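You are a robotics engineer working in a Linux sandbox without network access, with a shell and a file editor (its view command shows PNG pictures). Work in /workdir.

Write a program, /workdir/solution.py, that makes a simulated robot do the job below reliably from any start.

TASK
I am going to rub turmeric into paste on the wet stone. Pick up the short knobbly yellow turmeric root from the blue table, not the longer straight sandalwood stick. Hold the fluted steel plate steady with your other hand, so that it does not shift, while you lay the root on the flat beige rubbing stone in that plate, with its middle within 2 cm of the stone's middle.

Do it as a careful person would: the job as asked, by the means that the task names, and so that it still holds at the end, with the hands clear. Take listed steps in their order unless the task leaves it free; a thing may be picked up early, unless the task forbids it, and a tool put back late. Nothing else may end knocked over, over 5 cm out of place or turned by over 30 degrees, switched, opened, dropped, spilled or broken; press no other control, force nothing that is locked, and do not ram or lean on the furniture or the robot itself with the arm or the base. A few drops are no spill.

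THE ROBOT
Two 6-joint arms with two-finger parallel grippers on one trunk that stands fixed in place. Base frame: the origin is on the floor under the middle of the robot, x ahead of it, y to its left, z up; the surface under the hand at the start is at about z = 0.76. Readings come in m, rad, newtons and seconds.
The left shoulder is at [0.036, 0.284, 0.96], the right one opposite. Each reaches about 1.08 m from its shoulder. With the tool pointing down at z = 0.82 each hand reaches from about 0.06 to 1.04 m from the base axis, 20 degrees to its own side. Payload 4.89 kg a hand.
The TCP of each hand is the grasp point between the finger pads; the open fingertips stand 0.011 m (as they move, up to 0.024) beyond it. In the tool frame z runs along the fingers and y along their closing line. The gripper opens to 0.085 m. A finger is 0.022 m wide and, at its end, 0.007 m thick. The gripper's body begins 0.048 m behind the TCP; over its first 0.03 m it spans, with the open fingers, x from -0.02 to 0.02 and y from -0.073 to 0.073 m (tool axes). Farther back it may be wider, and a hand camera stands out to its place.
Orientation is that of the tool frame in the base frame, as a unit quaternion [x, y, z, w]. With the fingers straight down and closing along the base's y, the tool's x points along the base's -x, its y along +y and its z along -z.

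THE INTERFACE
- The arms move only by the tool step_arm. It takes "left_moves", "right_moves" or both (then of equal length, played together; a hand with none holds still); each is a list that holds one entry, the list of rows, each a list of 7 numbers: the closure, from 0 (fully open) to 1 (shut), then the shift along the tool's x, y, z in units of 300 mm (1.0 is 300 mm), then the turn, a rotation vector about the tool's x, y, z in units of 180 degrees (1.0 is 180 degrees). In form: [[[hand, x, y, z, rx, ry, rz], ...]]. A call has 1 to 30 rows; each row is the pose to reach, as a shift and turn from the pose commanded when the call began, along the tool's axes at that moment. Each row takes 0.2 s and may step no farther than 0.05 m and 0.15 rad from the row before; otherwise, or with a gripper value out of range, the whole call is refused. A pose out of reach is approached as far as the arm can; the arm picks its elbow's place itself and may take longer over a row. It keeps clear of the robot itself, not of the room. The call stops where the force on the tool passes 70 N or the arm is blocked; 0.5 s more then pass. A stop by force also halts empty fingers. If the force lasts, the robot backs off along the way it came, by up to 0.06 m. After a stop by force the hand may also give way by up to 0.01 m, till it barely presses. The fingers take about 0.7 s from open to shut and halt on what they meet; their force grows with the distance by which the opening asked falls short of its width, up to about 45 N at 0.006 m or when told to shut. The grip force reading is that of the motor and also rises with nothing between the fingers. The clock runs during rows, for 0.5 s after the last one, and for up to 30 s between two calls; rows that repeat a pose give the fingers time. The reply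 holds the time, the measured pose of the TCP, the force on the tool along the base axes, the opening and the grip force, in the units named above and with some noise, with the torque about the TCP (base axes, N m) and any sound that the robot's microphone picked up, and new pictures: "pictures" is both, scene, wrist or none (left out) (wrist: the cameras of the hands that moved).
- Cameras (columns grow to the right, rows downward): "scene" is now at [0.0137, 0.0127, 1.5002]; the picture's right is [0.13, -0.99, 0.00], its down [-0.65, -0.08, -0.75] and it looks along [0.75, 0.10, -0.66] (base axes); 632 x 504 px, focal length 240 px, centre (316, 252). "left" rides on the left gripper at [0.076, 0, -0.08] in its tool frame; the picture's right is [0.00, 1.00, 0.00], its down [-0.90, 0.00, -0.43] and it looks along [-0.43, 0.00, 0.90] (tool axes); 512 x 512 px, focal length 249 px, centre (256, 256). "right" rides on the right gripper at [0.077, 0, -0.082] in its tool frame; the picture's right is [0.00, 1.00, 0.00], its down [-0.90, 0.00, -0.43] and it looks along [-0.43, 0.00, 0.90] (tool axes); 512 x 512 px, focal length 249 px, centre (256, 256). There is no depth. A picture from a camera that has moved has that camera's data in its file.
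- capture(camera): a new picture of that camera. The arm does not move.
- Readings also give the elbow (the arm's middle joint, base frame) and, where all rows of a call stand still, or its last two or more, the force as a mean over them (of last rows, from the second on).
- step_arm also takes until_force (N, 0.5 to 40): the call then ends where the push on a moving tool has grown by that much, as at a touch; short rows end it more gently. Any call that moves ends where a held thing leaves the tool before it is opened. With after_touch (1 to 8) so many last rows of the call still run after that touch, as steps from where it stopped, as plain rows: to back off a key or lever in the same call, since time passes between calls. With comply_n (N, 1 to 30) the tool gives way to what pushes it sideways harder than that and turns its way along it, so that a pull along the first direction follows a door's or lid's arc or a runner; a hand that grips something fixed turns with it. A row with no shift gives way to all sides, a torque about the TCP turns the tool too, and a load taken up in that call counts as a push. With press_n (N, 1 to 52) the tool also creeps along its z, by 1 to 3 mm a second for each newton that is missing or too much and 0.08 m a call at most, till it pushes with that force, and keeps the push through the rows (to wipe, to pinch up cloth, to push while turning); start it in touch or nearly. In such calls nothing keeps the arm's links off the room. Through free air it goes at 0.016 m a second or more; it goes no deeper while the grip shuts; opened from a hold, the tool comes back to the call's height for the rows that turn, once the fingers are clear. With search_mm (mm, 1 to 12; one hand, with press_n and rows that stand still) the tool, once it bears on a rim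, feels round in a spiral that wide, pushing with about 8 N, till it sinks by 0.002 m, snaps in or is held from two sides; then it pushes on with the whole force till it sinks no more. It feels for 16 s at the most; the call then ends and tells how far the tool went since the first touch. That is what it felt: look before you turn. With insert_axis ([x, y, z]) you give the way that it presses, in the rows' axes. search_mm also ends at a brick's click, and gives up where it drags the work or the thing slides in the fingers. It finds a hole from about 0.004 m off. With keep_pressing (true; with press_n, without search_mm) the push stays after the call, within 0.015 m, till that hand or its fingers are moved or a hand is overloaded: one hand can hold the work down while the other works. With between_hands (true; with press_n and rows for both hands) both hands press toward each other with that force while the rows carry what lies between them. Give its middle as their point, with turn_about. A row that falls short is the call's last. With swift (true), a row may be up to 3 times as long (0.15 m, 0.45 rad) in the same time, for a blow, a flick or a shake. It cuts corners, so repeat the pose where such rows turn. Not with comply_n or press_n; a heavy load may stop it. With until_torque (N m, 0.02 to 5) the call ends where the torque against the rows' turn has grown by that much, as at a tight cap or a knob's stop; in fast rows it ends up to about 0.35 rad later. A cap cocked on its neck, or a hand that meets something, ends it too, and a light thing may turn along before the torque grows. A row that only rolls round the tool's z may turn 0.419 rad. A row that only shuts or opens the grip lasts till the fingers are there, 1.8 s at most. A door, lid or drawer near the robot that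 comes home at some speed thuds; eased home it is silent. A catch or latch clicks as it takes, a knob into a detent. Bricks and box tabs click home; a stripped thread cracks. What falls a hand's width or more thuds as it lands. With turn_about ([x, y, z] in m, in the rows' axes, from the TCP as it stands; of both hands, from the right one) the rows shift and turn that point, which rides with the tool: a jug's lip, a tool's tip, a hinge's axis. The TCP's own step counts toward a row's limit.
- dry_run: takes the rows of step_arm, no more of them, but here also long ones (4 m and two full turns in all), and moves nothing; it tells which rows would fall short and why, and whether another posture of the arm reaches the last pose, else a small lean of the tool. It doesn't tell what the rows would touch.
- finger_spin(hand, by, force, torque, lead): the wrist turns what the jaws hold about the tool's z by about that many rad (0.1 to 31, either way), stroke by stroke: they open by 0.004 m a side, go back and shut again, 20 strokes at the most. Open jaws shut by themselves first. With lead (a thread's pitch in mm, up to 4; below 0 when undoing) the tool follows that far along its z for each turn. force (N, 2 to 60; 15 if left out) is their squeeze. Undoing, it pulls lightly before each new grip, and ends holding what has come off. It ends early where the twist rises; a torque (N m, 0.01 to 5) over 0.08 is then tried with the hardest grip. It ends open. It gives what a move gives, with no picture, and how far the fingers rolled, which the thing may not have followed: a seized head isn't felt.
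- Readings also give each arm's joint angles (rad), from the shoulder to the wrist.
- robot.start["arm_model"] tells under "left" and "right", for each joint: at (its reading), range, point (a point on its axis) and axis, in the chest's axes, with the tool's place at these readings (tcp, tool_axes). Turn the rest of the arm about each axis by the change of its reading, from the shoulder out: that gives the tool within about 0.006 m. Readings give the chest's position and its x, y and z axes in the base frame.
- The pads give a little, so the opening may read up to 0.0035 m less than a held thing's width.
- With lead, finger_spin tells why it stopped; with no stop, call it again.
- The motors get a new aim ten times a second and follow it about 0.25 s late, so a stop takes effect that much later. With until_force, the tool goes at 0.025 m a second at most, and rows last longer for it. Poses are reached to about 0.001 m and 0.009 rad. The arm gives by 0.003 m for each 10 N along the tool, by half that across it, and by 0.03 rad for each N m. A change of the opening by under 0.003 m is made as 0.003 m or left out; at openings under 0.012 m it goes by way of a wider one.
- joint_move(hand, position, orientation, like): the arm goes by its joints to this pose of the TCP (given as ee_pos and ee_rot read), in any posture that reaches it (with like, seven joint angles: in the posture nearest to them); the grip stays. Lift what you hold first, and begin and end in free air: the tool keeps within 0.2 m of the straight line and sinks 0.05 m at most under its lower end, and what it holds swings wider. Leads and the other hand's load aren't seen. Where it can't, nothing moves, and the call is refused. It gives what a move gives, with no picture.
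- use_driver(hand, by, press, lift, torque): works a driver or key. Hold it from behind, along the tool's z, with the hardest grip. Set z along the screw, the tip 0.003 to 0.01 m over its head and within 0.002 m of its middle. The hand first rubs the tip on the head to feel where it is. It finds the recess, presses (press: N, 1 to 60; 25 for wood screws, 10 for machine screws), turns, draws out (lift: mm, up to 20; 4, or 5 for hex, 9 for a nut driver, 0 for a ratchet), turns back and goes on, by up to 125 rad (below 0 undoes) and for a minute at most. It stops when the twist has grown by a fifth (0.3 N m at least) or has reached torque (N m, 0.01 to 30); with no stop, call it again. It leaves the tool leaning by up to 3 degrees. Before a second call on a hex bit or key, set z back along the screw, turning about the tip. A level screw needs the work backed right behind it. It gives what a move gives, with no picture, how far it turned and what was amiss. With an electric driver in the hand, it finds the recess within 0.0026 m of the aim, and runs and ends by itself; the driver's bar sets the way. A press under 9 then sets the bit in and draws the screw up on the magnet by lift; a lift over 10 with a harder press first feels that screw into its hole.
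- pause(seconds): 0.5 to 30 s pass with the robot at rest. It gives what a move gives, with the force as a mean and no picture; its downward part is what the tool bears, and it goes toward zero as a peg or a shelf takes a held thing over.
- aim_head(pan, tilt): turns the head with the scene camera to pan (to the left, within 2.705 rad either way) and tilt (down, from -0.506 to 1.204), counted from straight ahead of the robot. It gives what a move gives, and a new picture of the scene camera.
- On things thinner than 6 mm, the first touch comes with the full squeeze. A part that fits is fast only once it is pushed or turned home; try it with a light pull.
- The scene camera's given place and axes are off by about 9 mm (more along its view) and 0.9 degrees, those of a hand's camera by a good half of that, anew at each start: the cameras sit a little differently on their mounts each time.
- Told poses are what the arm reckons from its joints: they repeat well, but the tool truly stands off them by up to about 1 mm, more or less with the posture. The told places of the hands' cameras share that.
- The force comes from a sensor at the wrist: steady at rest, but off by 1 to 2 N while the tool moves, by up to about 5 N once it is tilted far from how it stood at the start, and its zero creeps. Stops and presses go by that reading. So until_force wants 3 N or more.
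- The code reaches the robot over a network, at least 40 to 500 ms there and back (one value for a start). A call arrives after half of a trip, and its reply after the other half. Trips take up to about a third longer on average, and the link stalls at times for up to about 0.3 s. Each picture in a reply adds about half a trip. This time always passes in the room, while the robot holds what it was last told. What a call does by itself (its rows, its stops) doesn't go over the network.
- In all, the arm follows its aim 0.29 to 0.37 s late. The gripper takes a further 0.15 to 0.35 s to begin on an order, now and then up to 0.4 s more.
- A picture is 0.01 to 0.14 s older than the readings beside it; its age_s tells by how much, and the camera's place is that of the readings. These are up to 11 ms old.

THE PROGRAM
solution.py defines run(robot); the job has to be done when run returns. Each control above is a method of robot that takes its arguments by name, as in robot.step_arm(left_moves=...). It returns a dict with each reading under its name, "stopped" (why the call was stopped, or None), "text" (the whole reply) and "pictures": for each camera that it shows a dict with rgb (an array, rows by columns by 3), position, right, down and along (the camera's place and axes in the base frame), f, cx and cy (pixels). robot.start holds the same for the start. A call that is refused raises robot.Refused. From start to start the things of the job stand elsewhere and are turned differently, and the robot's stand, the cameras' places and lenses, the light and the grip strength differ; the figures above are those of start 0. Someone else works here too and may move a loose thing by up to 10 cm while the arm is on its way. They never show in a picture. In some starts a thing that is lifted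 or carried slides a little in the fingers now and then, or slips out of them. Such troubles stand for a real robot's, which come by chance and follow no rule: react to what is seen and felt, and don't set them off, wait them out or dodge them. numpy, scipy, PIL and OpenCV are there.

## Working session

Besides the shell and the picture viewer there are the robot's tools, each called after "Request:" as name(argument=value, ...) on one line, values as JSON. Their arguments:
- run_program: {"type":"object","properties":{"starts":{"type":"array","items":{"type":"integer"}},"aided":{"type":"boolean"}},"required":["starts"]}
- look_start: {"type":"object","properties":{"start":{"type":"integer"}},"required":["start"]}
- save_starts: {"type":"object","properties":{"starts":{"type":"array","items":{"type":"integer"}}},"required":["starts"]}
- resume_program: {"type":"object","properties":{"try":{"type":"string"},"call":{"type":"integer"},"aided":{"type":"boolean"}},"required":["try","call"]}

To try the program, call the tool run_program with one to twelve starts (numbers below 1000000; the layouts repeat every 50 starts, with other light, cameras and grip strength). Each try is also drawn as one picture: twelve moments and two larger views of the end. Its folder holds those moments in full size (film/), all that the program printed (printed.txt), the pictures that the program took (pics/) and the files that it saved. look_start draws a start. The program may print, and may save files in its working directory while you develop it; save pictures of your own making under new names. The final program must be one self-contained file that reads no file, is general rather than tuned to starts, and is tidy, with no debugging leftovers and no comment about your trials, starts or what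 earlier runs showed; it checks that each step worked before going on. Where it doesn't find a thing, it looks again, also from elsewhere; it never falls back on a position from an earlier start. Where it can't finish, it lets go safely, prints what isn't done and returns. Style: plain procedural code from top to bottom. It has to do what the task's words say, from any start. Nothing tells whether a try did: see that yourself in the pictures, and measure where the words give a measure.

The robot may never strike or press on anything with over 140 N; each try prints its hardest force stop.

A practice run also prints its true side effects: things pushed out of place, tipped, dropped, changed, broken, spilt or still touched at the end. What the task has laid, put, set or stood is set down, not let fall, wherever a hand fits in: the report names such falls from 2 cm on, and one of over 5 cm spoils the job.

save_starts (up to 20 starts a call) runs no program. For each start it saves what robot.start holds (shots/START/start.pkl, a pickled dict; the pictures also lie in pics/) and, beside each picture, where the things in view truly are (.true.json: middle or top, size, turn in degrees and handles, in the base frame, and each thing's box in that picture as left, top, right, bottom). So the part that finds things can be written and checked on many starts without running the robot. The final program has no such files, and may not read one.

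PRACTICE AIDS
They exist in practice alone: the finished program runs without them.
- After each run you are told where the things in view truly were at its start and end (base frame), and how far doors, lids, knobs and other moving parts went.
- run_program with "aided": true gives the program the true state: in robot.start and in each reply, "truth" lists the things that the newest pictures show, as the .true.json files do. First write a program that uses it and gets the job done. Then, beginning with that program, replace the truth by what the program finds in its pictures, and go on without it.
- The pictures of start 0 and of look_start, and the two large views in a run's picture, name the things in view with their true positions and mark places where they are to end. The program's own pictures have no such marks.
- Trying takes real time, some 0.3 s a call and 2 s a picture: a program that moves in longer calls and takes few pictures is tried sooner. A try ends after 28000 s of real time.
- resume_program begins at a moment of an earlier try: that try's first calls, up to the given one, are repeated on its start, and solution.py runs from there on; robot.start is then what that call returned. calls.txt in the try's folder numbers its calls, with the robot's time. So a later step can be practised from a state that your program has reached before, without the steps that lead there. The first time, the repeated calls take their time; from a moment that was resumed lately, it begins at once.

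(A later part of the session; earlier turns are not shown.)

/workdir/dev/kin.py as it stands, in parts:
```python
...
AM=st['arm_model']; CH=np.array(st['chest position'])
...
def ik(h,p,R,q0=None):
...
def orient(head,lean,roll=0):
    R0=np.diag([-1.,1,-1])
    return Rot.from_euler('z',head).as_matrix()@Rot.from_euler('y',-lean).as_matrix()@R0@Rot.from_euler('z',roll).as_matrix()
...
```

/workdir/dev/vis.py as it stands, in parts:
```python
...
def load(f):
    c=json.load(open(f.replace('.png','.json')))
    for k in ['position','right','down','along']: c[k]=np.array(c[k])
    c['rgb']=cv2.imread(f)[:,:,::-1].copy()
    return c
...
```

```bash
cd /workdir; cat $(ls -d runs/* | tail -1)/printed.txt | grep -v '^right_\|^chest\|^head'
```

```text
===  48 0.004 0.012
left t 4.4 pos [0.8583, -0.0342, 0.8757] err [-0.      0.0004 -0.0001] F [0.8, -0.3, -0.9] T [0.01, 0.0, -0.04] w 0.0199 0.1 None
left t 6.0 pos [0.8706, -0.0421, 0.8122] err [-0.0006 -0.0002 -0.0002] F [0.1, -0.8, -0.5] T [0.06, -0.01, 0.04] w 0.0199 0.1 None
left t 8.8 pos [0.8913, -0.0528, 0.7929] err [0.0007 0.0001 0.0006] F [0.7, -1.0, -1.7] T [0.03, -0.07, 0.04] w 0.0199 0.1 None
     plate [0.975, -0.101, 0.771] -90.0 0 [0.76, 0.782] [0.968, -0.109, 0.775] None
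left t 10.9 pos [0.8904, -0.053, 0.792] err [-0.0002 -0.0001 -0.0003] F [0.6, -0.7, -1.0] T [0.04, -0.04, 0.03] w 0.016 0.1 None
     plate [0.975, -0.101, 0.771] -90.0 0 [0.76, 0.782] [0.968, -0.109, 0.775] None
left t 12.9 pos [0.8904, -0.053, 0.792] err [-0.0002 -0.0001 -0.0003] F [0.8, -0.8, -0.9] T [0.05, 0.0, 0.03] w 0.012 0.0 None
     plate [0.975, -0.101, 0.771] -90.0 0 [0.76, 0.782] [0.968, -0.109, 0.775] None
left t 14.9 pos [0.8911, -0.0525, 0.7928] err [0.0005 0.0004 0.0005] F [-0.2, -0.3, -2.3] T [0.06, -0.02, 0.04] w 0.0084 0.8 None
     plate [0.976, -0.101, 0.771] -90.0 0 [0.76, 0.782] [0.968, -0.109, 0.775] None
left t 16.9 pos [0.8905, -0.0534, 0.7922] err [-0.0001 -0.0005 -0.0001] F [0.1, -0.9, -0.8] T [0.0, -0.1, 0.11] w 0.0059 43.5 None
     plate [0.977, -0.102, 0.771] -90.0 0 [0.76, 0.782] [0.969, -0.11, 0.775] None
left t 18.9 pos [0.8904, -0.0535, 0.7922] err [-0.0002 -0.0006 -0.0001] F [0.6, -0.6, -0.9] T [-0.21, -0.07, 0.0] w 0.0059 43.8 None
     plate [0.977, -0.102, 0.771] -90.0 0 [0.76, 0.783] [0.969, -0.11, 0.775] None
time_s: 18.9
left_ee_pos: [0.8904, -0.0535, 0.7922]
left_ee_rot: [0.789, 0.459, 0.206, 0.354]
left_contact_force: [0.6, -0.6, -0.9]
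left_mean force: [0.46, -0.51, -0.95]
left_wrist_torque: [-0.21, -0.07, 0.0]
left_gripper_width: 0.0059
left_finger_force: 43.8
left_joint angles: [0.346, 1.171, 0.0, 1.08, 3.087, 1.443, -1.686]
left_elbow: [0.4262, 0.2809, 1.1248]
left joints allow a turn about the tool's z of: [1.222, -4.712]
left t 20.9 pos [0.8902, -0.0526, 0.7925] err [-0.0004  0.0003  0.0002] F [0.3, -1.0, -1.1] T [0.07, -0.06, 0.05] w 0.0199 0.1 None
     plate [0.977, -0.102, 0.771] -90.0 0 [0.76, 0.782] [0.969, -0.11, 0.775] None
left t 22.9 pos [0.8651, -0.0381, 0.8188] err [ 0.0003  0.0001 -0.0003] F [0.5, -0.6, -1.6] T [0.01, -0.07, -0.01] w 0.0199 0.0 None
     plate [0.977, -0.102, 0.771] -90.0 0 [0.76, 0.782] [0.969, -0.11, 0.775] None
===  42 0.004 0.013
left t 24.5 pos [0.8648, -0.038, 0.8801] err [-0.0004  0.0003  0.0007] F [0.7, -0.7, -1.3] T [0.04, -0.02, 0.01] w 0.0199 0.1 None
left t 26.1 pos [0.8772, -0.0449, 0.8144] err [ 0.0004  0.0001 -0.0001] F [0.1, -0.1, -0.6] T [0.0, -0.03, -0.02] w 0.0199 0.1 None
left t 28.9 pos [0.894, -0.0555, 0.7919] err [-0.0003 -0.0006 -0.0003] F [0.4, -0.5, -1.1] T [0.0, -0.01, -0.01] w 0.0199 0.1 None
     plate [0.977, -0.102, 0.771] -90.0 0 [0.76, 0.782] [0.969, -0.11, 0.775] None
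left t 30.9 pos [0.894, -0.0546, 0.7922] err [-0.0003  0.0003 -0.    ] F [0.5, -0.3, -0.9] T [0.01, 0.0, -0.02] w 0.016 0.0 None
     plate [0.977, -0.102, 0.771] -90.0 0 [0.76, 0.782] [0.969, -0.11, 0.775] None
left t 32.9 pos [0.8939, -0.0546, 0.7921] err [-0.0004  0.0003 -0.0001] F [0.4, -0.6, -0.5] T [0.07, 0.02, 0.0] w 0.012 0.1 None
     plate [0.977, -0.102, 0.771] -90.0 0 [0.76, 0.782] [0.969, -0.11, 0.775] None
left t 34.9 pos [0.895, -0.0553, 0.7921] err [ 0.0007 -0.0004 -0.0001] F [-0.3, 0.1, -3.0] T [-0.02, -0.07, -0.01] w 0.0081 0.6 None
     plate [0.978, -0.103, 0.771] -90.0 0 [0.76, 0.782] [0.971, -0.111, 0.775] None
left t 37.5 pos [0.8943, -0.0546, 0.793] err [0.     0.0003 0.0008] F [1.2, -0.8, -1.1] T [-0.07, -0.19, 0.06] w 0.0064 42.1 None
     plate [0.978, -0.103, 0.771] -90.0 0 [0.759, 0.783] [0.971, -0.111, 0.775] None
left t 39.6 pos [0.894, -0.0548, 0.7923] err [-0.0003  0.0001  0.0001] F [0.0, -0.6, 0.2] T [-0.18, -0.2, -0.06] w 0.0064 42.0 None
     plate [0.978, -0.103, 0.771] -90.0 0 [0.76, 0.782] [0.971, -0.111, 0.775] None
time_s: 39.6
left_ee_pos: [0.894, -0.0548, 0.7923]
left_ee_rot: [0.806, 0.469, 0.181, 0.312]
left_contact_force: [0.0, -0.6, 0.2]
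left_mean force: [-0.35, -0.78, -0.09]
left_wrist_torque: [-0.18, -0.2, -0.06]
left_gripper_width: 0.0064
left_finger_force: 42.0
left_joint angles: [0.349, 1.162, 0.0, 1.019, 2.911, 1.457, -1.695]
left_elbow: [0.4239, 0.28, 1.1291]
left joints allow a turn about the tool's z of: [1.222, -4.712]
left t 41.6 pos [0.8941, -0.0549, 0.7924] err [-0.0002 -0.      0.0002] F [0.9, -1.1, -1.3] T [0.08, 0.01, 0.02] w 0.0199 0.0 None
     plate [0.978, -0.103, 0.771] -90.0 0 [0.76, 0.782] [0.971, -0.111, 0.775] None
left t 43.6 pos [0.8714, -0.0414, 0.8214] err [ 0.0004  0.0002 -0.0005] F [0.6, -0.6, -1.2] T [0.02, 0.0, 0.0] w 0.0199 0.1 None
     plate [0.978, -0.103, 0.771] -90.0 0 [0.76, 0.782] [0.971, -0.111, 0.775] None
```

```bash
cd /workdir; ls runs/004_start0/pics | head -20; python3 -c "
import cv2,numpy as np,glob
fs=sorted(f for f in glob.glob('runs/004_start0/pics/*left.png'))
ims=[cv2.imread(fs[i]) for i in (1,2,3,8)]
row2=[]
for s in (0,3,7,11):
    im=cv2.imread(f'shots/{s}/pics/000_right.png'); print(im.shape)
    row2.append(cv2.resize(im[285:413,70:198],(512,512),interpolation=cv2.INTER_CUBIC))
cv2.imwrite('viz/a.png',np.vstack([np.hstack(ims),np.hstack(row2)]))
"; python3 -c "
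import pickle
for s in range(20):
    st=pickle.load(open(f'shots/{s}/start.pkl','rb'))
    print(s,[(c,p['f'],p['cx'],p['cy'],p['rgb'].shape[:2]) for c,p in st['pictures'].items()], st['pictures']['scene']['position'])
"
```

```text
000_left.json
000_left.png
000_right.json
000_right.png
000_scene.json
000_scene.png
001_left.json
001_left.png
002_left.json
002_left.png
004_left.json
004_left.png
005_left.json
005_left.png
006_left.json
006_left.png
008_left.json
008_left.png
009_left.json
009_left.png
(512, 512, 3)
(512, 512, 3)
(512, 512, 3)
(512, 512, 3)
0 [('scene', 240.0, 316.0, 252.0, (504, 632)), ('right', 248.8, 256.0, 256.0, (512, 512)), ('left', 248.8, 256.0, 256.0, (512, 512))] [0.0137 0.0127 1.5002]
1 [('scene', 240.2, 316.0, 252.0, (504, 632)), ('right', 248.8, 256.0, 256.0, (512, 512)), ('left', 248.8, 256.0, 256.0, (512, 512))] [0.0074 0.0035 1.5055]
2 [('scene', 249.0, 316.0, 252.0, (504, 632)), ('right', 248.8, 256.0, 256.0, (512, 512)), ('left', 248.8, 256.0, 256.0, (512, 512))] [ 0.0019 -0.0029  1.4952]
3 [('scene', 243.5, 316.0, 252.0, (504, 632)), ('right', 248.8, 256.0, 256.0, (512, 512)), ('left', 248.8, 256.0, 256.0, (512, 512))] [0.0094 0.0019 1.5094]
4 [('scene', 252.0, 316.0, 252.0, (504, 632)), ('right', 248.8, 256.0, 256.0, (512, 512)), ('left', 248.8, 256.0, 256.0, (512, 512))] [0.0117 0.0148 1.5171]
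5 [('scene', 305.5, 316.0, 252.0, (504, 632)), ('right', 248.8, 256.0, 256.0, (512, 512)), ('left', 248.8, 256.0, 256.0, (512, 512))] [0.0119 0.0113 1.5165]
6 [('scene', 244.3, 316.0, 252.0, (504, 632)), ('right', 248.8, 256.0, 256.0, (512, 512)), ('left', 248.8, 256.0, 256.0, (512, 512))] [0.0134 0.008  1.5197]
7 [('scene', 235.8, 316.0, 252.0, (504, 632)), ('right', 248.8, 256.0, 256.0, (512, 512)), ('left', 248.8, 256.0, 256.0, (512, 512))] [-0.0015  0.0084  1.492 ]
8 [('scene', 282.9, 316.0, 252.0, (504, 632)), ('right', 248.8, 256.0, 256.0, (512, 512)), ('left', 248.8, 256.0, 256.0, (512, 512))] [ 0.0127 -0.0087  1.518 ]
9 [('scene', 282.6, 316.0, 252.0, (504, 632)), ('right', 248.8, 256.0, 256.0, (512, 512)), ('left', 248.8, 256.0, 256.0, (512, 512))] [0.0144 0.0024 1.5218]
10 [('scene', 279.0, 316.0, 252.0, (504, 632)), ('right', 248.8, 256.0, 256.0, (512, 512)), ('left', 248.8, 256.0, 256.0, (512, 512))] [0.0117 0.0133 1.5166]
11 [('scene', 270.7, 316.0, 252.0, (504, 632)), ('right', 248.8, 256.0, 256.0, (512, 512)), ('left', 248.8, 256.0, 256.0, (512, 512))] [-0.0037  0.0149  1.4903]
12 [('scene', 279.5, 316.0, 252.0, (504, 632)), ('right', 248.8, 256.0, 256.0, (512, 512)), ('left', 248.8, 256.0, 256.0, (512, 512))] [0.0038 0.0074 1.4996]
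13 [('scene', 246.1, 316.0, 252.0, (504, 632)), ('right', 248.8, 256.0, 256.0, (512, 512)), ('left', 248.8, 256.0, 256.0, (512, 512))] [ 0.0076 -0.0031  1.5057]
14 [('scene', 304.8, 316.0, 252.0, (504, 632)), ('right', 248.8, 256.0, 256.0, (512, 512)), ('left', 248.8, 256.0, 256.0, (512, 512))] [ 0.0063 -0.0187  1.5068]
15 [('scene', 300.5, 316.0, 252.0, (504, 632)), ('right', 248.8, 256.0, 256.0, (512, 512)), ('left', 248.8, 256.0, 256.0, (512, 512))] [ 0.0095 -0.0119  1.5111]
16 [('scene', 263.2, 316.0, 252.0, (504, 632)), ('right', 248.8, 256.0, 256.0, (512, 512)), ('left', 248.8, 256.0, 256.0, (512, 512))] [-0.0036  0.0147  1.4903]
17 [('scene', 274.2, 316.0, 252.0, (504, 632)), ('right', 248.8, 256.0, 256.0, (512, 512)), ('left', 248.8, 256.0, 256.0, (512, 512))] [0.0064 0.0107 1.5046]
18 [('scene', 268.5, 316.0, 252.0, (504, 632)), ('right', 248.8, 256.0, 256.0, (512, 512)), ('left', 248.8, 256.0, 256.0, (512, 512))] [0.002  0.0142 1.498 ]
19 [('scene', 266.9, 316.0, 252.0, (504, 632)), ('right', 248.8, 256.0, 256.0, (512, 512)), ('left', 248.8, 256.0, 256.0, (512, 512))] [ 0.0145 -0.0184  1.5279]
```

View /workdir/viz/a.png

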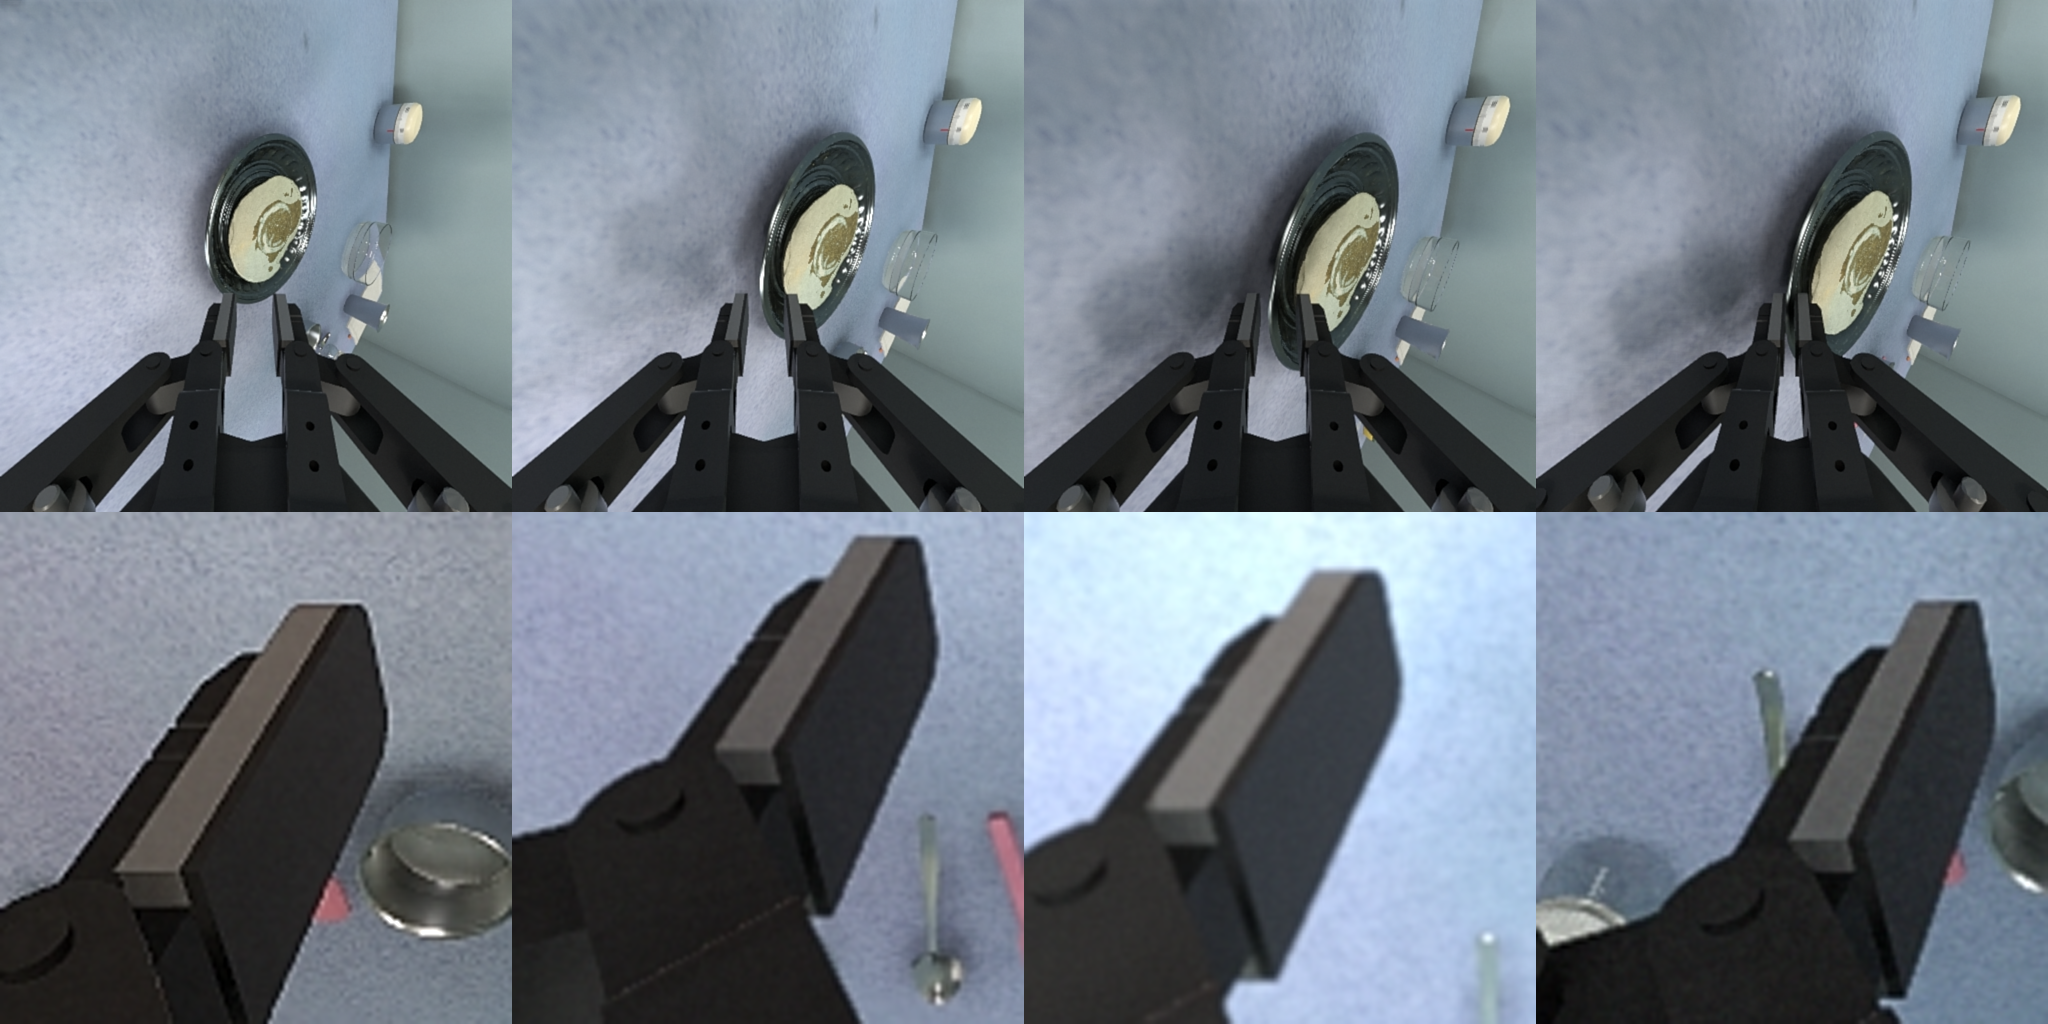

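```bash
cd /workdir; cat > dev/reach.py <<'E'
import sys; sys.path.insert(0,'/workdir/dev')
from kin import *
SIDE={'left':1,'right':-1}
def posture(hand,pos,R):
    s=SIDE[hand]
    d=pos-0.242*R[:,2]-np.array([0.06,0.42*s,0.96])
    az=np.arctan2(d[1],d[0])+s*np.arcsin(0.134/np.hypot(d[0],d[1]))
    across=np.array([-np.sin(az),np.cos(az),0])
    w=np.cross(R[:,2],across); w/=np.linalg.norm(w)
    e=d-0.1*w
    stretch=np.linalg.norm(e-across*(e@across))
    twist=np.arctan2(w@R[:,1],-w@R[:,0])
    return az,stretch,twist
if __name__=='__main__':
    d=np.radians
    np.set_printoptions(precision=3,suppress=True)
    for h,p,hd,ln,ro in [('right',(0.74,0.32,0.787),90,35,np.pi),('right',(1.018,-0.059,0.8),32,35,np.pi),('right',(0.7,-0.1,0.8),-90,30,-np.pi),('left',(0.89,-0.05,0.79),-31,45,np.pi/2),('right',(0.7,-0.1,0.8),20,10,0.5)]:
        R=orient(d(hd),d(ln),ro)
        az,st_,tw=posture(h,np.array(p),R)
        q0=np.array(AM[h]['at']); q0[6]=tw*(-SIDE[h])
        q,e=ik(h,np.array(p),R,q0)
        print(h,az,st_,tw,'|',q,e,np.sqrt(0.425**2+0.392**2+2*.425*.392*np.cos(q[3])))
    for ln in (25,30,35,40,45):
        print('lean',ln)
        for y in (0.0,0.1,0.2,0.25,0.3,0.35,0.4):
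            print(y,[round(max(posture('right',np.array([x,y,z]),orient(d(90),d(ln),np.pi))[1] for z in (0.787,0.87)),3).item() for x in (0.65,0.7,0.75,0.8,0.85)])
E
python3 dev/reach.py
```

```text
right 0.5757911073292549 0.8043355036344009 2.240940903631002 | [0.576 1.415 0.    0.353 2.131 1.069 2.241] 1.0269550307773718e-11 0.8043616595991249
right 0.17813696139075808 0.7942518336616684 2.825074416926053 | [0.178 1.364 0.    0.473 2.414 1.356 2.825] 3.9203995940254784e-09 0.794284513553948
right 0.4300739071370824 0.6723379422033934 -1.083692886151717 | [ 0.43   0.885  0.     1.209  1.859  2.043 -1.084] 1.0623696598234145e-11 0.6723661074176912
left -0.33757285252753494 0.7031643898504393 1.7156748153009036 | [ 0.338  1.158  0.     1.069  3.003  1.427 -1.716] 1.1198107294372895e-09 0.7031612446180594
right 0.27057465802215946 0.5651658048154008 0.42269648389722725 | [0.271 0.697 0.    1.616 2.487 1.557 0.423] 6.23132378661931e-11 0.5651505973216985
lean 25
0.0 [0.569, 0.614, 0.659, 0.705, 0.751]
0.1 [0.622, 0.663, 0.706, 0.749, 0.793]
0.2 [0.684, 0.723, 0.762, 0.803, 0.844]
0.25 [0.719, 0.755, 0.793, 0.832, 0.873]
0.3 [0.754, 0.79, 0.826, 0.864, 0.903]
0.35 [0.792, 0.825, 0.861, 0.897, 0.935]
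0.4 [0.83, 0.862, 0.896, 0.931, 0.968]
lean 30
0.0 [0.559, 0.604, 0.65, 0.696, 0.743]
0.1 [0.61, 0.652, 0.695, 0.739, 0.783]
0.2 [0.671, 0.71, 0.75, 0.791, 0.833]
0.25 [0.705, 0.742, 0.781, 0.82, 0.861]
0.3 [0.741, 0.776, 0.813, 0.852, 0.891]
0.35 [0.778, 0.812, 0.847, 0.884, 0.922]
0.4 [0.816, 0.849, 0.883, 0.919, 0.955]
lean 35
0.0 [0.549, 0.595, 0.641, 0.688, 0.735]
0.1 [0.599, 0.641, 0.685, 0.729, 0.774]
0.2 [0.659, 0.699, 0.739, 0.781, 0.823]
0.25 [0.693, 0.73, 0.769, 0.81, 0.851]
0.3 [0.728, 0.764, 0.802, 0.84, 0.88]
0.35 [0.765, 0.799, 0.836, 0.873, 0.911]
0.4 [0.803, 0.836, 0.871, 0.907, 0.944]
lean 40
0.0 [0.54, 0.586, 0.633, 0.68, 0.728]
0.1 [0.588, 0.632, 0.676, 0.72, 0.766]
0.2 [0.648, 0.688, 0.729, 0.771, 0.814]
0.25 [0.682, 0.72, 0.759, 0.8, 0.841]
0.3 [0.717, 0.754, 0.791, 0.83, 0.87]
0.35 [0.754, 0.789, 0.825, 0.863, 0.901]
0.4 [0.792, 0.825, 0.86, 0.897, 0.934]
lean 45
0.0 [0.532, 0.579, 0.626, 0.674, 0.721]
0.1 [0.579, 0.623, 0.668, 0.713, 0.758]
0.2 [0.639, 0.679, 0.721, 0.763, 0.806]
0.25 [0.673, 0.711, 0.751, 0.792, 0.833]
0.3 [0.709, 0.745, 0.783, 0.822, 0.862]
0.35 [0.746, 0.781, 0.817, 0.855, 0.894]
0.4 [0.784, 0.818, 0.853, 0.889, 0.926]
```

```bash
cd /workdir; cat > dev/p1_head.py <<'E'
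"""Lay the turmeric root on the rubbing stone while the other hand holds the plate.

A hand's attitude is (heading, lean, roll): the fingers lean from straight down toward
the heading, and the hand is then rolled about its fingers. At roll 0 the hand camera
is underneath, at half a turn it is on top and looks straight down past the fingertips.
"""
import cv2
import numpy as np
from scipy.optimize import least_squares
from scipy.spatial.transform import Rotation

# The robot (m, rad).
SIDE = {"left": 1, "right": -1}
ARM_BASE = np.array([0.06, 0.42, 0.96])
ARM_OFFSET, WRIST_LENGTH, TOOL_LENGTH = 0.134, 0.100, 0.242
MAX_STRETCH, MAX_TWIST = 0.808, 2.95
FULL_OPENING = 0.085
TIP, PAD_HALF_WIDTH = 0.0245, 0.011
UP = np.array([0.0, 0.0, 1.0])

# The things (m); heights count from the table top.
TABLE_Z = 0.76
ROOT_LENGTH, ROOT_WIDTH, ROOT_HALF_HEIGHT = 0.054, 0.014, 0.0065
PLATE_RADIUS, RIM_HEIGHT, STONE_HEIGHT = 0.0905, 0.021, 0.015

# The way of working (m).
LOOK_HEIGHT, CHECK_HEIGHT, CARRY_HEIGHT = 0.09, 0.03, 0.038
ROOT_OPENING, RIM_OPENING = 0.040, 0.020
RIM_DEPTH, RIM_LIFT = 0.012, 0.003
GOOD_ENOUGH = 0.012
ATTEMPTS = 7

state = {}


class Unfinished(Exception):
    """The job cannot be carried on."""


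E
cat > dev/p2_motion.py <<'E'
# ---------------------------------------------------------------- moving

def direction(heading):
    return np.array([np.cos(heading), np.sin(heading), 0.0])


def at_height(point, height):
    return np.array([point[0], point[1], TABLE_Z + height])


def distance(a, b):
    return float(np.hypot(a[0] - b[0], a[1] - b[1]))


def tool_axes(attitude):
    heading, lean, roll = attitude
    return Rotation.from_euler("ZYZ", [heading, np.pi - lean, roll]).as_matrix()


def pose(hand):
    reading = state["reading"]
    return np.array(reading[hand + "_ee_pos"]), Rotation.from_quat(reading[hand + "_ee_rot"]).as_matrix()


def opening(hand):
    return state["reading"][hand + "_gripper_width"]


def from_base(hand, point):
    return point - ARM_BASE * [1, SIDE[hand], 1]


def bearing(hand, point):
    offset = from_base(hand, point)
    return np.arctan2(offset[1], offset[0])


def reachable(hand, position, attitude):
    """Whether the elbow stays bent and the last joint inside its range."""
    axes = tool_axes(attitude)
    wrist = from_base(hand, position - TOOL_LENGTH * axes[:, 2])
    azimuth = np.arctan2(wrist[1], wrist[0]) + SIDE[hand] * np.arcsin(ARM_OFFSET / np.hypot(*wrist[:2]))
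    across = direction(azimuth + np.pi / 2)
    link = np.cross(axes[:, 2], across)
    link /= np.linalg.norm(link)
    stretch = np.linalg.norm(np.cross(wrist - WRIST_LENGTH * link, across))
    twist = np.arctan2(link @ axes[:, 1], -link @ axes[:, 0])
    unwrapped_twist = azimuth - attitude[0] + attitude[2]
    return stretch < MAX_STRETCH and abs(twist) < MAX_TWIST and abs(twist - unwrapped_twist) < 1.0


def send(hand, steps, **options):
    closure = 1.0 - state["asked"][hand] / FULL_OPENING
    rows = [[closure] + [float(value) for value in step] for step in steps]
    state["reading"] = state["robot"].step_arm(**{hand + "_moves": [rows]}, **options)
    log(hand, options)
    return state["reading"]["stopped"]


def set_jaws(hand, width):
    state["asked"][hand] = width
    send(hand, np.zeros((4, 6)))
    return opening(hand)


def move(hand, target, attitude=None, width=None, stride=0.04, **options):
    """Go along a straight line; gives the reason if the arm was stopped on the way."""
    start, start_axes = pose(hand)
    first = state["attitude"][hand]
    last = first if attitude is None else np.array(attitude)
    if width is not None:
        state["asked"][hand] = width
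    residue = Rotation.from_matrix(start_axes @ tool_axes(first).T).as_rotvec()
    change = last - first
    turn = np.hypot(abs(change[0]) + abs(change[2]), change[1]) + np.linalg.norm(residue)
    count = int(max(np.linalg.norm(target - start) / stride, turn / 0.13)) + 1
    for shares in np.array_split(np.arange(1, count + 1) / count, (count + 21) // 22):
        here, axes = pose(hand)
        steps = []
        for share in shares:
            aim = Rotation.from_rotvec(residue * (1 - share)).as_matrix() @ tool_axes(first + share * change)
            shift = axes.T @ (start + share * (target - start) - here)
            steps.append(np.r_[shift / 0.3, Rotation.from_matrix(axes.T @ aim).as_rotvec() / np.pi])
        stopped = send(hand, steps, **options)
        state["attitude"][hand] = first + shares[-1] * change
        if stopped:
            return stopped
    return None


def arrive(hand, target, attitude=None, width=None, stride=0.04):
    """A move through free air; tells whether the hand got there."""
    move(hand, target, attitude, width, stride)
    return np.linalg.norm(pose(hand)[0] - target) < 0.006


def rise(hand, height):
    move(hand, pose(hand)[0] + height * UP, stride=0.015)


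def feel_down(hand, z):
    """Sink gently, at most to this z; tells whether something was touched."""
    target = pose(hand)[0]
    target[2] = z
    return move(hand, target, stride=0.0015, until_force=4.0) is not None


def park(hand):
    """Take the empty hand up and out to its own side, clear of the head camera's view."""
    side = SIDE[hand]
    place = np.array([0.55, 0.55 * side, TABLE_Z + 0.22])
    here = pose(hand)[0]
    if np.linalg.norm(here - place) < 0.01:
        return
    if here[2] < TABLE_Z + 0.11:
        move(hand, at_height(here, 0.12), stride=0.025)
    move(hand, place, (0.0, 0.0, state["attitude"][hand][2] / 2), FULL_OPENING)


E
cat > dev/p3_truth.py <<'E'
# ---------------------------------------------------------------- truth stubs
import pickle
DUMP = []
KNOWN = {}
def log(hand, options):
    r = state["reading"]
    print("   ", hand, r["time_s"], r[hand + "_ee_pos"], "F", r[hand + "_contact_force"], "w", r[hand + "_gripper_width"], options or "", r["stopped"] or "")

def look(camera, tag=""):
    reply = state["robot"].capture(camera=camera)
    picture = dict(reply["pictures"][camera])
    for t in reply["truth"]:
        if t["name"] == "rubbing stone" and "top" not in t: continue
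        KNOWN[t["name"]] = t
    picture["truth"] = {k: KNOWN[k] for k in KNOWN}
    picture["tag"] = tag; picture["camera"] = camera
    if camera != "scene":
        picture["pose"] = pose(camera); picture["opening"] = opening(camera)
    DUMP.append(picture)
    pickle.dump(DUMP, open("dump.pkl", "wb"))
    r = KNOWN["turmeric root"]; p = KNOWN["fluted steel plate"]
    print("  look", camera, tag, "root", r["centre"], r["yaw"], r["tilt"], "plate", p["centre"], p["yaw"], p["tilt"])
    return picture

def calibrate(hand):
    look(hand, "calibrate")

def find_root(picture, plate, near=None):
    t = picture["truth"]["turmeric root"]
    return np.array(t["centre"]), np.radians(t["yaw"])

def find_held_root(picture, hand):
    return np.array(picture["truth"]["turmeric root"]["centre"])

def find_plate(picture, near=None):
    return at_height(picture["truth"]["fluted steel plate"]["centre"], RIM_HEIGHT)

def find_stone(picture, plate):
    return np.array(picture["truth"]["rubbing stone"]["top"])

def survey():
    for hand in SIDE:
        park(hand)
    state["reading"] = state["robot"].aim_head(pan=0.0, tilt=0.72)
    picture = look("scene", "survey")
    plate = find_plate(picture)
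    return plate, find_root(picture, plate)

def free_spot(plate):
    return at_height(plate + [-0.23, 0.1, 0], ROOT_HALF_HEIGHT)

E
cat > dev/p4_job.py <<'E'
# ---------------------------------------------------------------- the root

def grasp_offset(attitude):
    """From the TCP to the middle of a root that lies just inside the pads' lowest corner."""
    corner = tool_axes(attitude) @ [-PAD_HALF_WIDTH, 0.0, TIP]
    return corner + (ROOT_HALF_HEIGHT - 0.0015) * UP + 0.002 * direction(attitude[0])


def can_work_at(hand, middle, attitude):
    position = middle - grasp_offset(attitude)
    return all(reachable(hand, position + height * UP, attitude) for height in (0.0, LOOK_HEIGHT))


def plan_grasp(hand, root, goal, goal_headings):
    """The attitudes for taking the root and for laying it at the goal, or None.

    The hand leans along the root, and equally at both places, so that both
    fingertips are level and the root comes down flat.
    """
    middle, axis = root
    roll_now = state["attitude"][hand][2]
    for skew in np.radians([0, -12, 12]):
        for lean in np.radians([25, 30, 35, 40, 45]):
            for roll in sorted((np.pi, -np.pi), key=lambda value: abs(value - roll_now)):
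                takes = [((axis + skew + flip + np.pi) % (2 * np.pi) - np.pi, lean, roll) for flip in (0, np.pi)]
                takes = [take for take in takes if can_work_at(hand, middle, take)]
                lays = [(heading, lean, roll) for heading in goal_headings]
                lays = [lay for lay in lays if can_work_at(hand, goal, lay)]
                if takes and lays:
                    return min(takes, key=lambda take: abs(take[0] - bearing(hand, middle))), lays[0]
    return None


def holds_root(hand):
    return state["asked"][hand] == 0.0 and 0.007 < opening(hand) < 0.022


def pick_up(hand, root, plate, goal, goal_headings):
    """Take the root and lift it; gives the attitude for laying it at the goal, or None."""
    height, width = LOOK_HEIGHT, FULL_OPENING
    for _ in range(6):
        plan = plan_grasp(hand, root, goal, goal_headings)
        if plan is None:
            return None
        take, lay = plan
        grasp = root[0] - grasp_offset(take)
        if abs(take[0] - state["attitude"][hand][0]) > 0.4 or distance(grasp, pose(hand)[0]) > 0.05:
            height, width = LOOK_HEIGHT, FULL_OPENING
            if pose(hand)[0][2] < grasp[2] + height - 0.01:
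                rise(hand, height - CHECK_HEIGHT)
        if not arrive(hand, grasp + height * UP, take, width):
            return None
        expected, root = root, find_root(look(hand, "root%.2f" % height), plate, near=root[0])
        if root is None:
            return None
        unmoved = distance(root[0], expected[0]) < 0.005 and abs(np.sin(root[1] - expected[1])) < 0.15
        if unmoved and height == CHECK_HEIGHT:
            break
        height, width = CHECK_HEIGHT, ROOT_OPENING
    else:
        return None

    grasp = root[0] - grasp_offset(take)
    if move(hand, grasp + 0.005 * UP, stride=0.005, until_force=5.0) is None:
        if not feel_down(hand, grasp[2] - 0.014):
            return None
    print("  touch error", pose(hand)[0][2] - grasp[2] + 0.0015)
    rise(hand, 0.002)
    set_jaws(hand, 0.0)
    if holds_root(hand):
        state["grasp_z"] = grasp[2]
        rise(hand, CARRY_HEIGHT - (root[0][2] - ROOT_HALF_HEIGHT - TABLE_Z))
        if holds_root(hand):
            return lay
    set_jaws(hand, ROOT_OPENING)
    return None


def carry(hand, point, attitude):
    """Bring the root low over this point; tells whether it is still in the fingers."""
    middle = at_height(point, CARRY_HEIGHT + ROOT_HALF_HEIGHT)
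    return arrive(hand, middle - grasp_offset(attitude), attitude, stride=0.025) and holds_root(hand)


def set_down(hand, goal):
    """Lower the root until its middle rests at the goal, let go, and lift the hand clear."""
    held = find_held_root(look(hand, "held"), hand)
    if held is None:
        held = pose(hand)[0] + grasp_offset(state["attitude"][hand])
    target = pose(hand)[0] + goal - held
    target[2] = goal[2] - grasp_offset(state["attitude"][hand])[2]
    if move(hand, target + 0.007 * UP, stride=0.005, until_force=5.0) is None and holds_root(hand):
        feel_down(hand, target[2] - 0.010)
    print("  touch error", pose(hand)[0][2] - target[2])
    if not holds_root(hand):
        return False
    set_jaws(hand, ROOT_OPENING)
    rise(hand, 0.04)
    return True


def bring_nearer(root, plate):
    """Move a root that lies awkwardly to a free spot in front, across the robot's view."""
    spot = free_spot(plate)
    headings = (np.pi / 2, -np.pi / 2)
    for hand in sorted(SIDE, key=lambda name: np.linalg.norm(from_base(name, root[0]))):
        if plan_grasp(hand, root, spot, headings):
            lay = pick_up(hand, root, plate, spot, headings)
            if lay and carry(hand, spot, lay):
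                set_down(hand, spot)
            return
    raise Unfinished("the turmeric root is out of reach")


# ---------------------------------------------------------------- the plate

def rim_grip(hand, plate, attitude):
    """The TCP's place when the pads lie above and below the plate's nearest lip."""
    axes = tool_axes(attitude)
    edge = plate - PLATE_RADIUS * direction(attitude[0])
    return edge + (RIM_DEPTH - TIP) * axes[:, 2] + RIM_LIFT * SIDE[hand] * axes[:, 1]


def holds_rim(hand):
    return state["asked"][hand] == 0.0 and 0.003 < opening(hand) < 0.011


def release_plate(hand):
    set_jaws(hand, RIM_OPENING)
    here, axes = pose(hand)
    move(hand, here - 0.04 * axes[:, 2], stride=0.008)
    state["at_rim"] = None


def hold_plate(hand, plate):
    """Pinch the plate's rim; gives the plate's middle, or None."""
    for _ in range(4):
        attitude = (bearing(hand, plate), np.radians(46), SIDE[hand] * np.pi / 2)
        back = -tool_axes(attitude)[:, 2]
        if not arrive(hand, rim_grip(hand, plate, attitude) + 0.05 * back + 0.08 * UP, attitude, RIM_OPENING):
            return None
        plate = find_plate(look(hand, "plate_far"), near=plate)
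        if plate is None or not reachable(hand, rim_grip(hand, plate, attitude), attitude):
            return None
        if not arrive(hand, rim_grip(hand, plate, attitude) + 0.03 * back, stride=0.025):
            return None
        seen = find_plate(look(hand, "plate_near"), near=plate)
        if seen is None or distance(seen, plate) > 0.006:
            plate = plate if seen is None else seen
            continue
        state["at_rim"] = hand
        if move(hand, rim_grip(hand, plate, attitude), stride=0.004, until_force=4.0) is None:
            set_jaws(hand, 0.011)
            set_jaws(hand, 0.0)
            if holds_rim(hand):
                return plate
        release_plate(hand)
    return None


def lay_on_stone(layer, holder, plate, lay):
    """With the root in hand: hold the plate, lay the root, and tell whether it lies well."""
    forward = direction(lay[0])
    if not carry(layer, plate - 0.21 * forward, lay):
        return False
    plate = hold_plate(holder, plate)
    if plate is None or not carry(layer, plate - 0.115 * forward, lay):
        return False
    stone = find_stone(look(layer, "stone"), plate)
    if stone is None or not carry(layer, stone, lay) or not holds_rim(holder):
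        return False
    if not set_down(layer, stone + ROOT_HALF_HEIGHT * UP):
        return False
    move(layer, pose(layer)[0] - 0.06 * forward + 0.04 * UP, width=FULL_OPENING, stride=0.02)
    picture = look(layer, "laid")
    root, stone = find_root(picture, plate, near=stone), find_stone(picture, plate)
    if root is None or stone is None:
        return False
    print("The root lies %.0f mm from the stone's middle." % (1000 * distance(root[0], stone)))
    return holds_rim(holder) and distance(root[0], stone) < GOOD_ENOUGH


# ---------------------------------------------------------------- the job

def clear_hands():
    """Let go of whatever is held and take both hands away."""
    if state["at_rim"]:
        holder = state["at_rim"]
        release_plate(holder)
        park(holder)
    for hand in SIDE:
        if holds_root(hand):
            feel_down(hand, TABLE_Z + 0.015)
            set_jaws(hand, ROOT_OPENING)
        park(hand)


def do_job():
    for hand in SIDE:
        park(hand)
        calibrate(hand)
    for _ in range(ATTEMPTS):
        plate, root = survey()
        layer, holder = sorted(SIDE, key=lambda hand: np.linalg.norm(from_base(hand, plate)))
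        goal = at_height(plate, STONE_HEIGHT + ROOT_HALF_HEIGHT)
        headings = [bearing(layer, plate) - 0.2 * SIDE[layer]]
        done = False
        if plan_grasp(layer, root, goal, headings):
            lay = pick_up(layer, root, plate, goal, headings)
            done = lay is not None and lay_on_stone(layer, holder, plate, lay)
        else:
            bring_nearer(root, plate)
        clear_hands()
        if done:
            look("scene", "end")
            return
    raise Unfinished("the turmeric root is not laid on the middle of the stone")


def run(robot):
    state.update(robot=robot, reading=robot.start, at_rim=None, mount={},
                 asked={hand: FULL_OPENING for hand in SIDE},
                 attitude={hand: np.zeros(3) for hand in SIDE})
    try:
        do_job()
        print("Done: the turmeric root lies on the stone.")
    except (Unfinished, robot.Refused) as reason:
        print("Not done:", reason)
        clear_hands()
E
cat dev/p1_head.py dev/p2_motion.py dev/p3_truth.py dev/p4_job.py > solution.py
python3 -c "
import sys; sys.path.insert(0,'dev')
from kin import orient
import solution as s, numpy as np
print(np.abs(orient(0.3,0.5,1.0)-s.tool_axes((0.3,0.5,1.0))).max())"
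```

```text
2.220446049250313e-16
```

Request:
run_program(starts=[0], aided=true)

```text
start 0: the program ran to its end; ended at 84 s after 40 calls; force stops 0; side effects: turmeric broken; picture: runs/005_start0/film.png
truly, at the start (base frame, m): turmeric root middle [0.662, 0.267, 0.767], turned -90.0 degrees; fluted steel plate middle [0.975, -0.101, 0.771], turned -90.0 degrees; rubbing stone top [0.968, -0.109, 0.775], turned -90.0 degrees; almond middle [0.895, 0.114, 0.764], turned -50.0 degrees; almond middle [0.9, 0.261, 0.764], turned 30.0 degrees
truly, at the end (base frame, m): fluted steel plate middle [0.976, -0.101, 0.771], turned -90.0 degrees; rubbing stone top [0.968, -0.109, 0.775], turned -90.0 degrees; right table drawer middle [0.777, -0.415, 0.645], slid to 0.0 (shut 0.0, open 0.3)
truly, parts that move: right table drawer slides from 0 (shut) to 300 (open) mm: 0 at the start, 0 to 0 on the way, 0 at the end; left table drawer slides from 0 (shut) to 300 (open) mm: 0 at the start, 0 to 0 on the way, 0 at the end; dial turns from 0 (shut) to 355 (open) degrees: 0 at the start, 0 to 0 on the way, 0 at the end
 the commanded pose now lies on the row's line, as far along as the tool got
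  touch error -0.002153341661545628
    right 27.5 [0.6617, 0.265, 0.7874] F [0.9, -0.1, 0.8] w 0.0403  
    right 29.9 [0.6617, 0.265, 0.7874] F [1.1, 0.0, 1.0] w 0.0104  
    right 31.5 [0.6617, 0.265, 0.8245] F [0.8, 0.0, 0.7] w 0.0104  
    right 36.5 [0.7903, -0.2104, 0.8258] F [0.1, 0.3, 1.5] w 0.0101  
    left 41.3 [0.8589, -0.0352, 0.9065] F [0.1, -0.2, -1.1] w 0.0204  
  look left plate_far root [0.792, -0.209, 0.806] -150.0 4 plate [0.975, -0.101, 0.771] -90.0 0
    left 43.9 [0.8725, -0.0419, 0.8124] F [0.3, -0.4, -1.3] w 0.0204  
  look left plate_near root [0.792, -0.209, 0.806] -150.0 4 plate [0.975, -0.101, 0.771] -90.0 0
    left 47.2 [0.89, -0.0526, 0.7921] F [0.8, -0.3, -0.7] w 0.0204 {'until_force': 4.0} 
    left 49.4 [0.8901, -0.0525, 0.7922] F [0.5, -0.3, -0.5] w 0.0112  
    left 51.5 [0.8901, -0.0525, 0.7921] F [0.1, -0.6, -0.5] w 0.0064  
    right 53.4 [0.8739, -0.1601, 0.8268] F [-0.5, -0.2, 1.2] w 0.0101  
  look right stone root [0.876, -0.159, 0.806] -150.0 4 plate [0.976, -0.101, 0.771] -90.0 0
    right 56.0 [0.9655, -0.1105, 0.8258] F [-0.2, -0.4, 1.8] w 0.0101  
  look right held root [0.967, -0.11, 0.805] -150.0 4 plate [0.976, -0.101, 0.771] -90.0 0
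    right 58.4 [0.9665, -0.1099, 0.8094] F [0.4, -0.3, 1.7] w 0.0101 {'until_force': 5.0} 
    right 61.1 [0.9666, -0.1099, 0.8023] F [-0.1, -0.3, 2.0] w 0.0101 {'until_force': 4.0} stopped in row 9 (right hand): the force on the tool changed by as much as was asked; the commanded pose now lies on the row's line, as far along as the tool got
  touch error -0.0010533416615455815
    right 63.3 [0.9666, -0.1099, 0.8023] F [-0.2, -0.1, 1.8] w 0.0403  
    right 64.9 [0.9672, -0.1099, 0.842] F [-0.2, -0.1, 1.0] w 0.0403  
    right 67.2 [0.9154, -0.1405, 0.8821] F [-0.3, -0.4, 1.0] w 0.0851  
  look right laid root [0.968, -0.108, 0.782] -150.0 1 plate [0.976, -0.101, 0.771] -90.0 0
The root lies 1 mm from the stone's middle.
    left 70.1 [0.8902, -0.0525, 0.7921] F [0.8, -0.3, -0.8] w 0.0199  
    left 72.1 [0.8649, -0.0382, 0.8196] F [0.9, -0.8, -1.8] w 0.0199  
    left 73.7 [0.8652, -0.0381, 0.88] F [0.8, -0.6, -1.4] w 0.0199  
    left 78.1 [0.5461, 0.5477, 0.9823] F [-0.3, -0.5, -0.2] w 0.0851  
    right 82.7 [0.549, -0.5496, 0.9793] F [0.3, 0.5, -0.1] w 0.0851  
  look scene end root [0.968, -0.108, 0.782] -150.0 1 plate [0.976, -0.101, 0.771] -90.0 0
Done: the turmeric root lies on the stone.
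```

```bash
cd /workdir; d=$(ls -d runs/* | tail -1); ls $d; head -32 $d/printed.txt
```

```text
calls.txt
dump.pkl
film
film.png
pics
printed.txt
solution.py
    left 2.8 [0.5493, 0.5505, 0.9805] F [0.3, -0.8, 0.1] w 0.0851  
  look left calibrate root [0.662, 0.267, 0.767] -90.0 0 plate [0.975, -0.101, 0.771] -90.0 0
    right 6.2 [0.5501, -0.55, 0.98] F [0.7, 1.1, 0.4] w 0.0851  
  look right calibrate root [0.662, 0.267, 0.767] -90.0 0 plate [0.975, -0.101, 0.771] -90.0 0
  look scene survey root [0.662, 0.267, 0.767] -90.0 0 plate [0.975, -0.101, 0.771] -90.0 0
    right 13.9 [0.6065, -0.131, 0.9278] F [0.5, 0.1, 0.5] w 0.0851  
    right 18.6 [0.6621, 0.2646, 0.88] F [0.7, 0.1, 0.7] w 0.0851  
  look right root0.09 root [0.662, 0.267, 0.767] -90.0 0 plate [0.975, -0.101, 0.771] -90.0 0
    right 21.1 [0.6625, 0.2644, 0.8188] F [0.7, 0.2, 0.9] w 0.0403  
  look right root0.03 root [0.662, 0.267, 0.767] -90.0 0 plate [0.975, -0.101, 0.771] -90.0 0
    right 23.7 [0.6621, 0.2643, 0.794] F [0.5, 0.2, 0.8] w 0.0403 {'until_force': 5.0} 
    right 26.3 [0.6616, 0.2646, 0.7852] F [1.3, 0.2, 1.9] w 0.0403 {'until_force': 4.0} stopped in row 8 (right hand): the force on the tool changed by as much as was asked; the commanded pose now lies on the row's line, as far along as the tool got
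  touch error -0.002153341661545628
    right 27.5 [0.6617, 0.265, 0.7874] F [0.9, -0.1, 0.8] w 0.0403  
    right 29.9 [0.6617, 0.265, 0.7874] F [1.1, 0.0, 1.0] w 0.0104  
    right 31.5 [0.6617, 0.265, 0.8245] F [0.8, 0.0, 0.7] w 0.0104  
    right 36.5 [0.7903, -0.2104, 0.8258] F [0.1, 0.3, 1.5] w 0.0101  
    left 41.3 [0.8589, -0.0352, 0.9065] F [0.1, -0.2, -1.1] w 0.0204  
  look left plate_far root [0.792, -0.209, 0.806] -150.0 4 plate [0.975, -0.101, 0.771] -90.0 0
    left 43.9 [0.8725, -0.0419, 0.8124] F [0.3, -0.4, -1.3] w 0.0204  
  look left plate_near root [0.792, -0.209, 0.806] -150.0 4 plate [0.975, -0.101, 0.771] -90.0 0
    left 47.2 [0.89, -0.0526, 0.7921] F [0.8, -0.3, -0.7] w 0.0204 {'until_force': 4.0} 
    left 49.4 [0.8901, -0.0525, 0.7922] F [0.5, -0.3, -0.5] w 0.0112  
    left 51.5 [0.8901, -0.0525, 0.7921] F [0.1, -0.6, -0.5] w 0.0064  
    right 53.4 [0.8739, -0.1601, 0.8268] F [-0.5, -0.2, 1.2] w 0.0101  
  look right stone root [0.876, -0.159, 0.806] -150.0 4 plate [0.976, -0.101, 0.771] -90.0 0
    right 56.0 [0.9655, -0.1105, 0.8258] F [-0.2, -0.4, 1.8] w 0.0101  
  look right held root [0.967, -0.11, 0.805] -150.0 4 plate [0.976, -0.101, 0.771] -90.0 0
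    right 58.4 [0.9665, -0.1099, 0.8094] F [0.4, -0.3, 1.7] w 0.0101 {'until_force': 5.0} 
    right 61.1 [0.9666, -0.1099, 0.8023] F [-0.1, -0.3, 2.0] w 0.0101 {'until_force': 4.0} stopped in row 9 (right hand): the force on the tool changed by as much as was asked; the commanded pose now lies on the row's line, as far along as the tool got
  touch error -0.0010533416615455815
    right 63.3 [0.9666, -0.1099, 0.8023] F [-0.2, -0.1, 1.8] w 0.0403  
```

```bash
cd /workdir; cat > dev/sheet.py <<'E'
import pickle,sys,cv2,numpy as np
D=pickle.load(open(sys.argv[1]+'/dump.pkl','rb'))
ims=[]
for p in D:
    im=cv2.resize(p['rgb'][:,:,::-1],(400,400),interpolation=cv2.INTER_AREA).copy(); cv2.putText(im,p['camera']+' '+p['tag'],(5,20),0,0.7,(0,0,255),2); ims.append(im)
while len(ims)%4: ims.append(ims[0]*0)
cv2.imwrite('viz/a.png',np.vstack([np.hstack(ims[i:i+4]) for i in range(0,len(ims),4)]))
E
python3 dev/sheet.py runs/005_start0; cat runs/005_start0/calls.txt | tr '\n' ';'
```

```text
1 2.8 s step_arm;2 3.2 s capture;3 6.2 s step_arm;4 6.6 s capture;5 8.3 s aim_head;6 8.9 s capture;7 13.9 s step_arm;8 18.6 s step_arm;9 19.0 s capture;10 21.1 s step_arm;11 21.6 s capture;12 23.7 s step_arm;13 26.3 s step_arm;14 27.5 s step_arm;15 29.9 s step_arm;16 31.5 s step_arm;17 36.5 s step_arm;18 41.3 s step_arm;19 41.7 s capture;20 43.9 s step_arm;21 44.3 s capture;22 47.2 s step_arm;23 49.4 s step_arm;24 51.5 s step_arm;25 53.4 s step_arm;26 53.8 s capture;27 56.0 s step_arm;28 56.4 s capture;29 58.4 s step_arm;30 61.1 s step_arm;31 63.3 s step_arm;32 64.9 s step_arm;33 67.2 s step_arm;34 67.7 s capture;35 70.1 s step_arm;36 72.1 s step_arm;37 73.7 s step_arm;38 78.1 s step_arm;39 82.7 s step_arm;40 83.1 s capture;
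```

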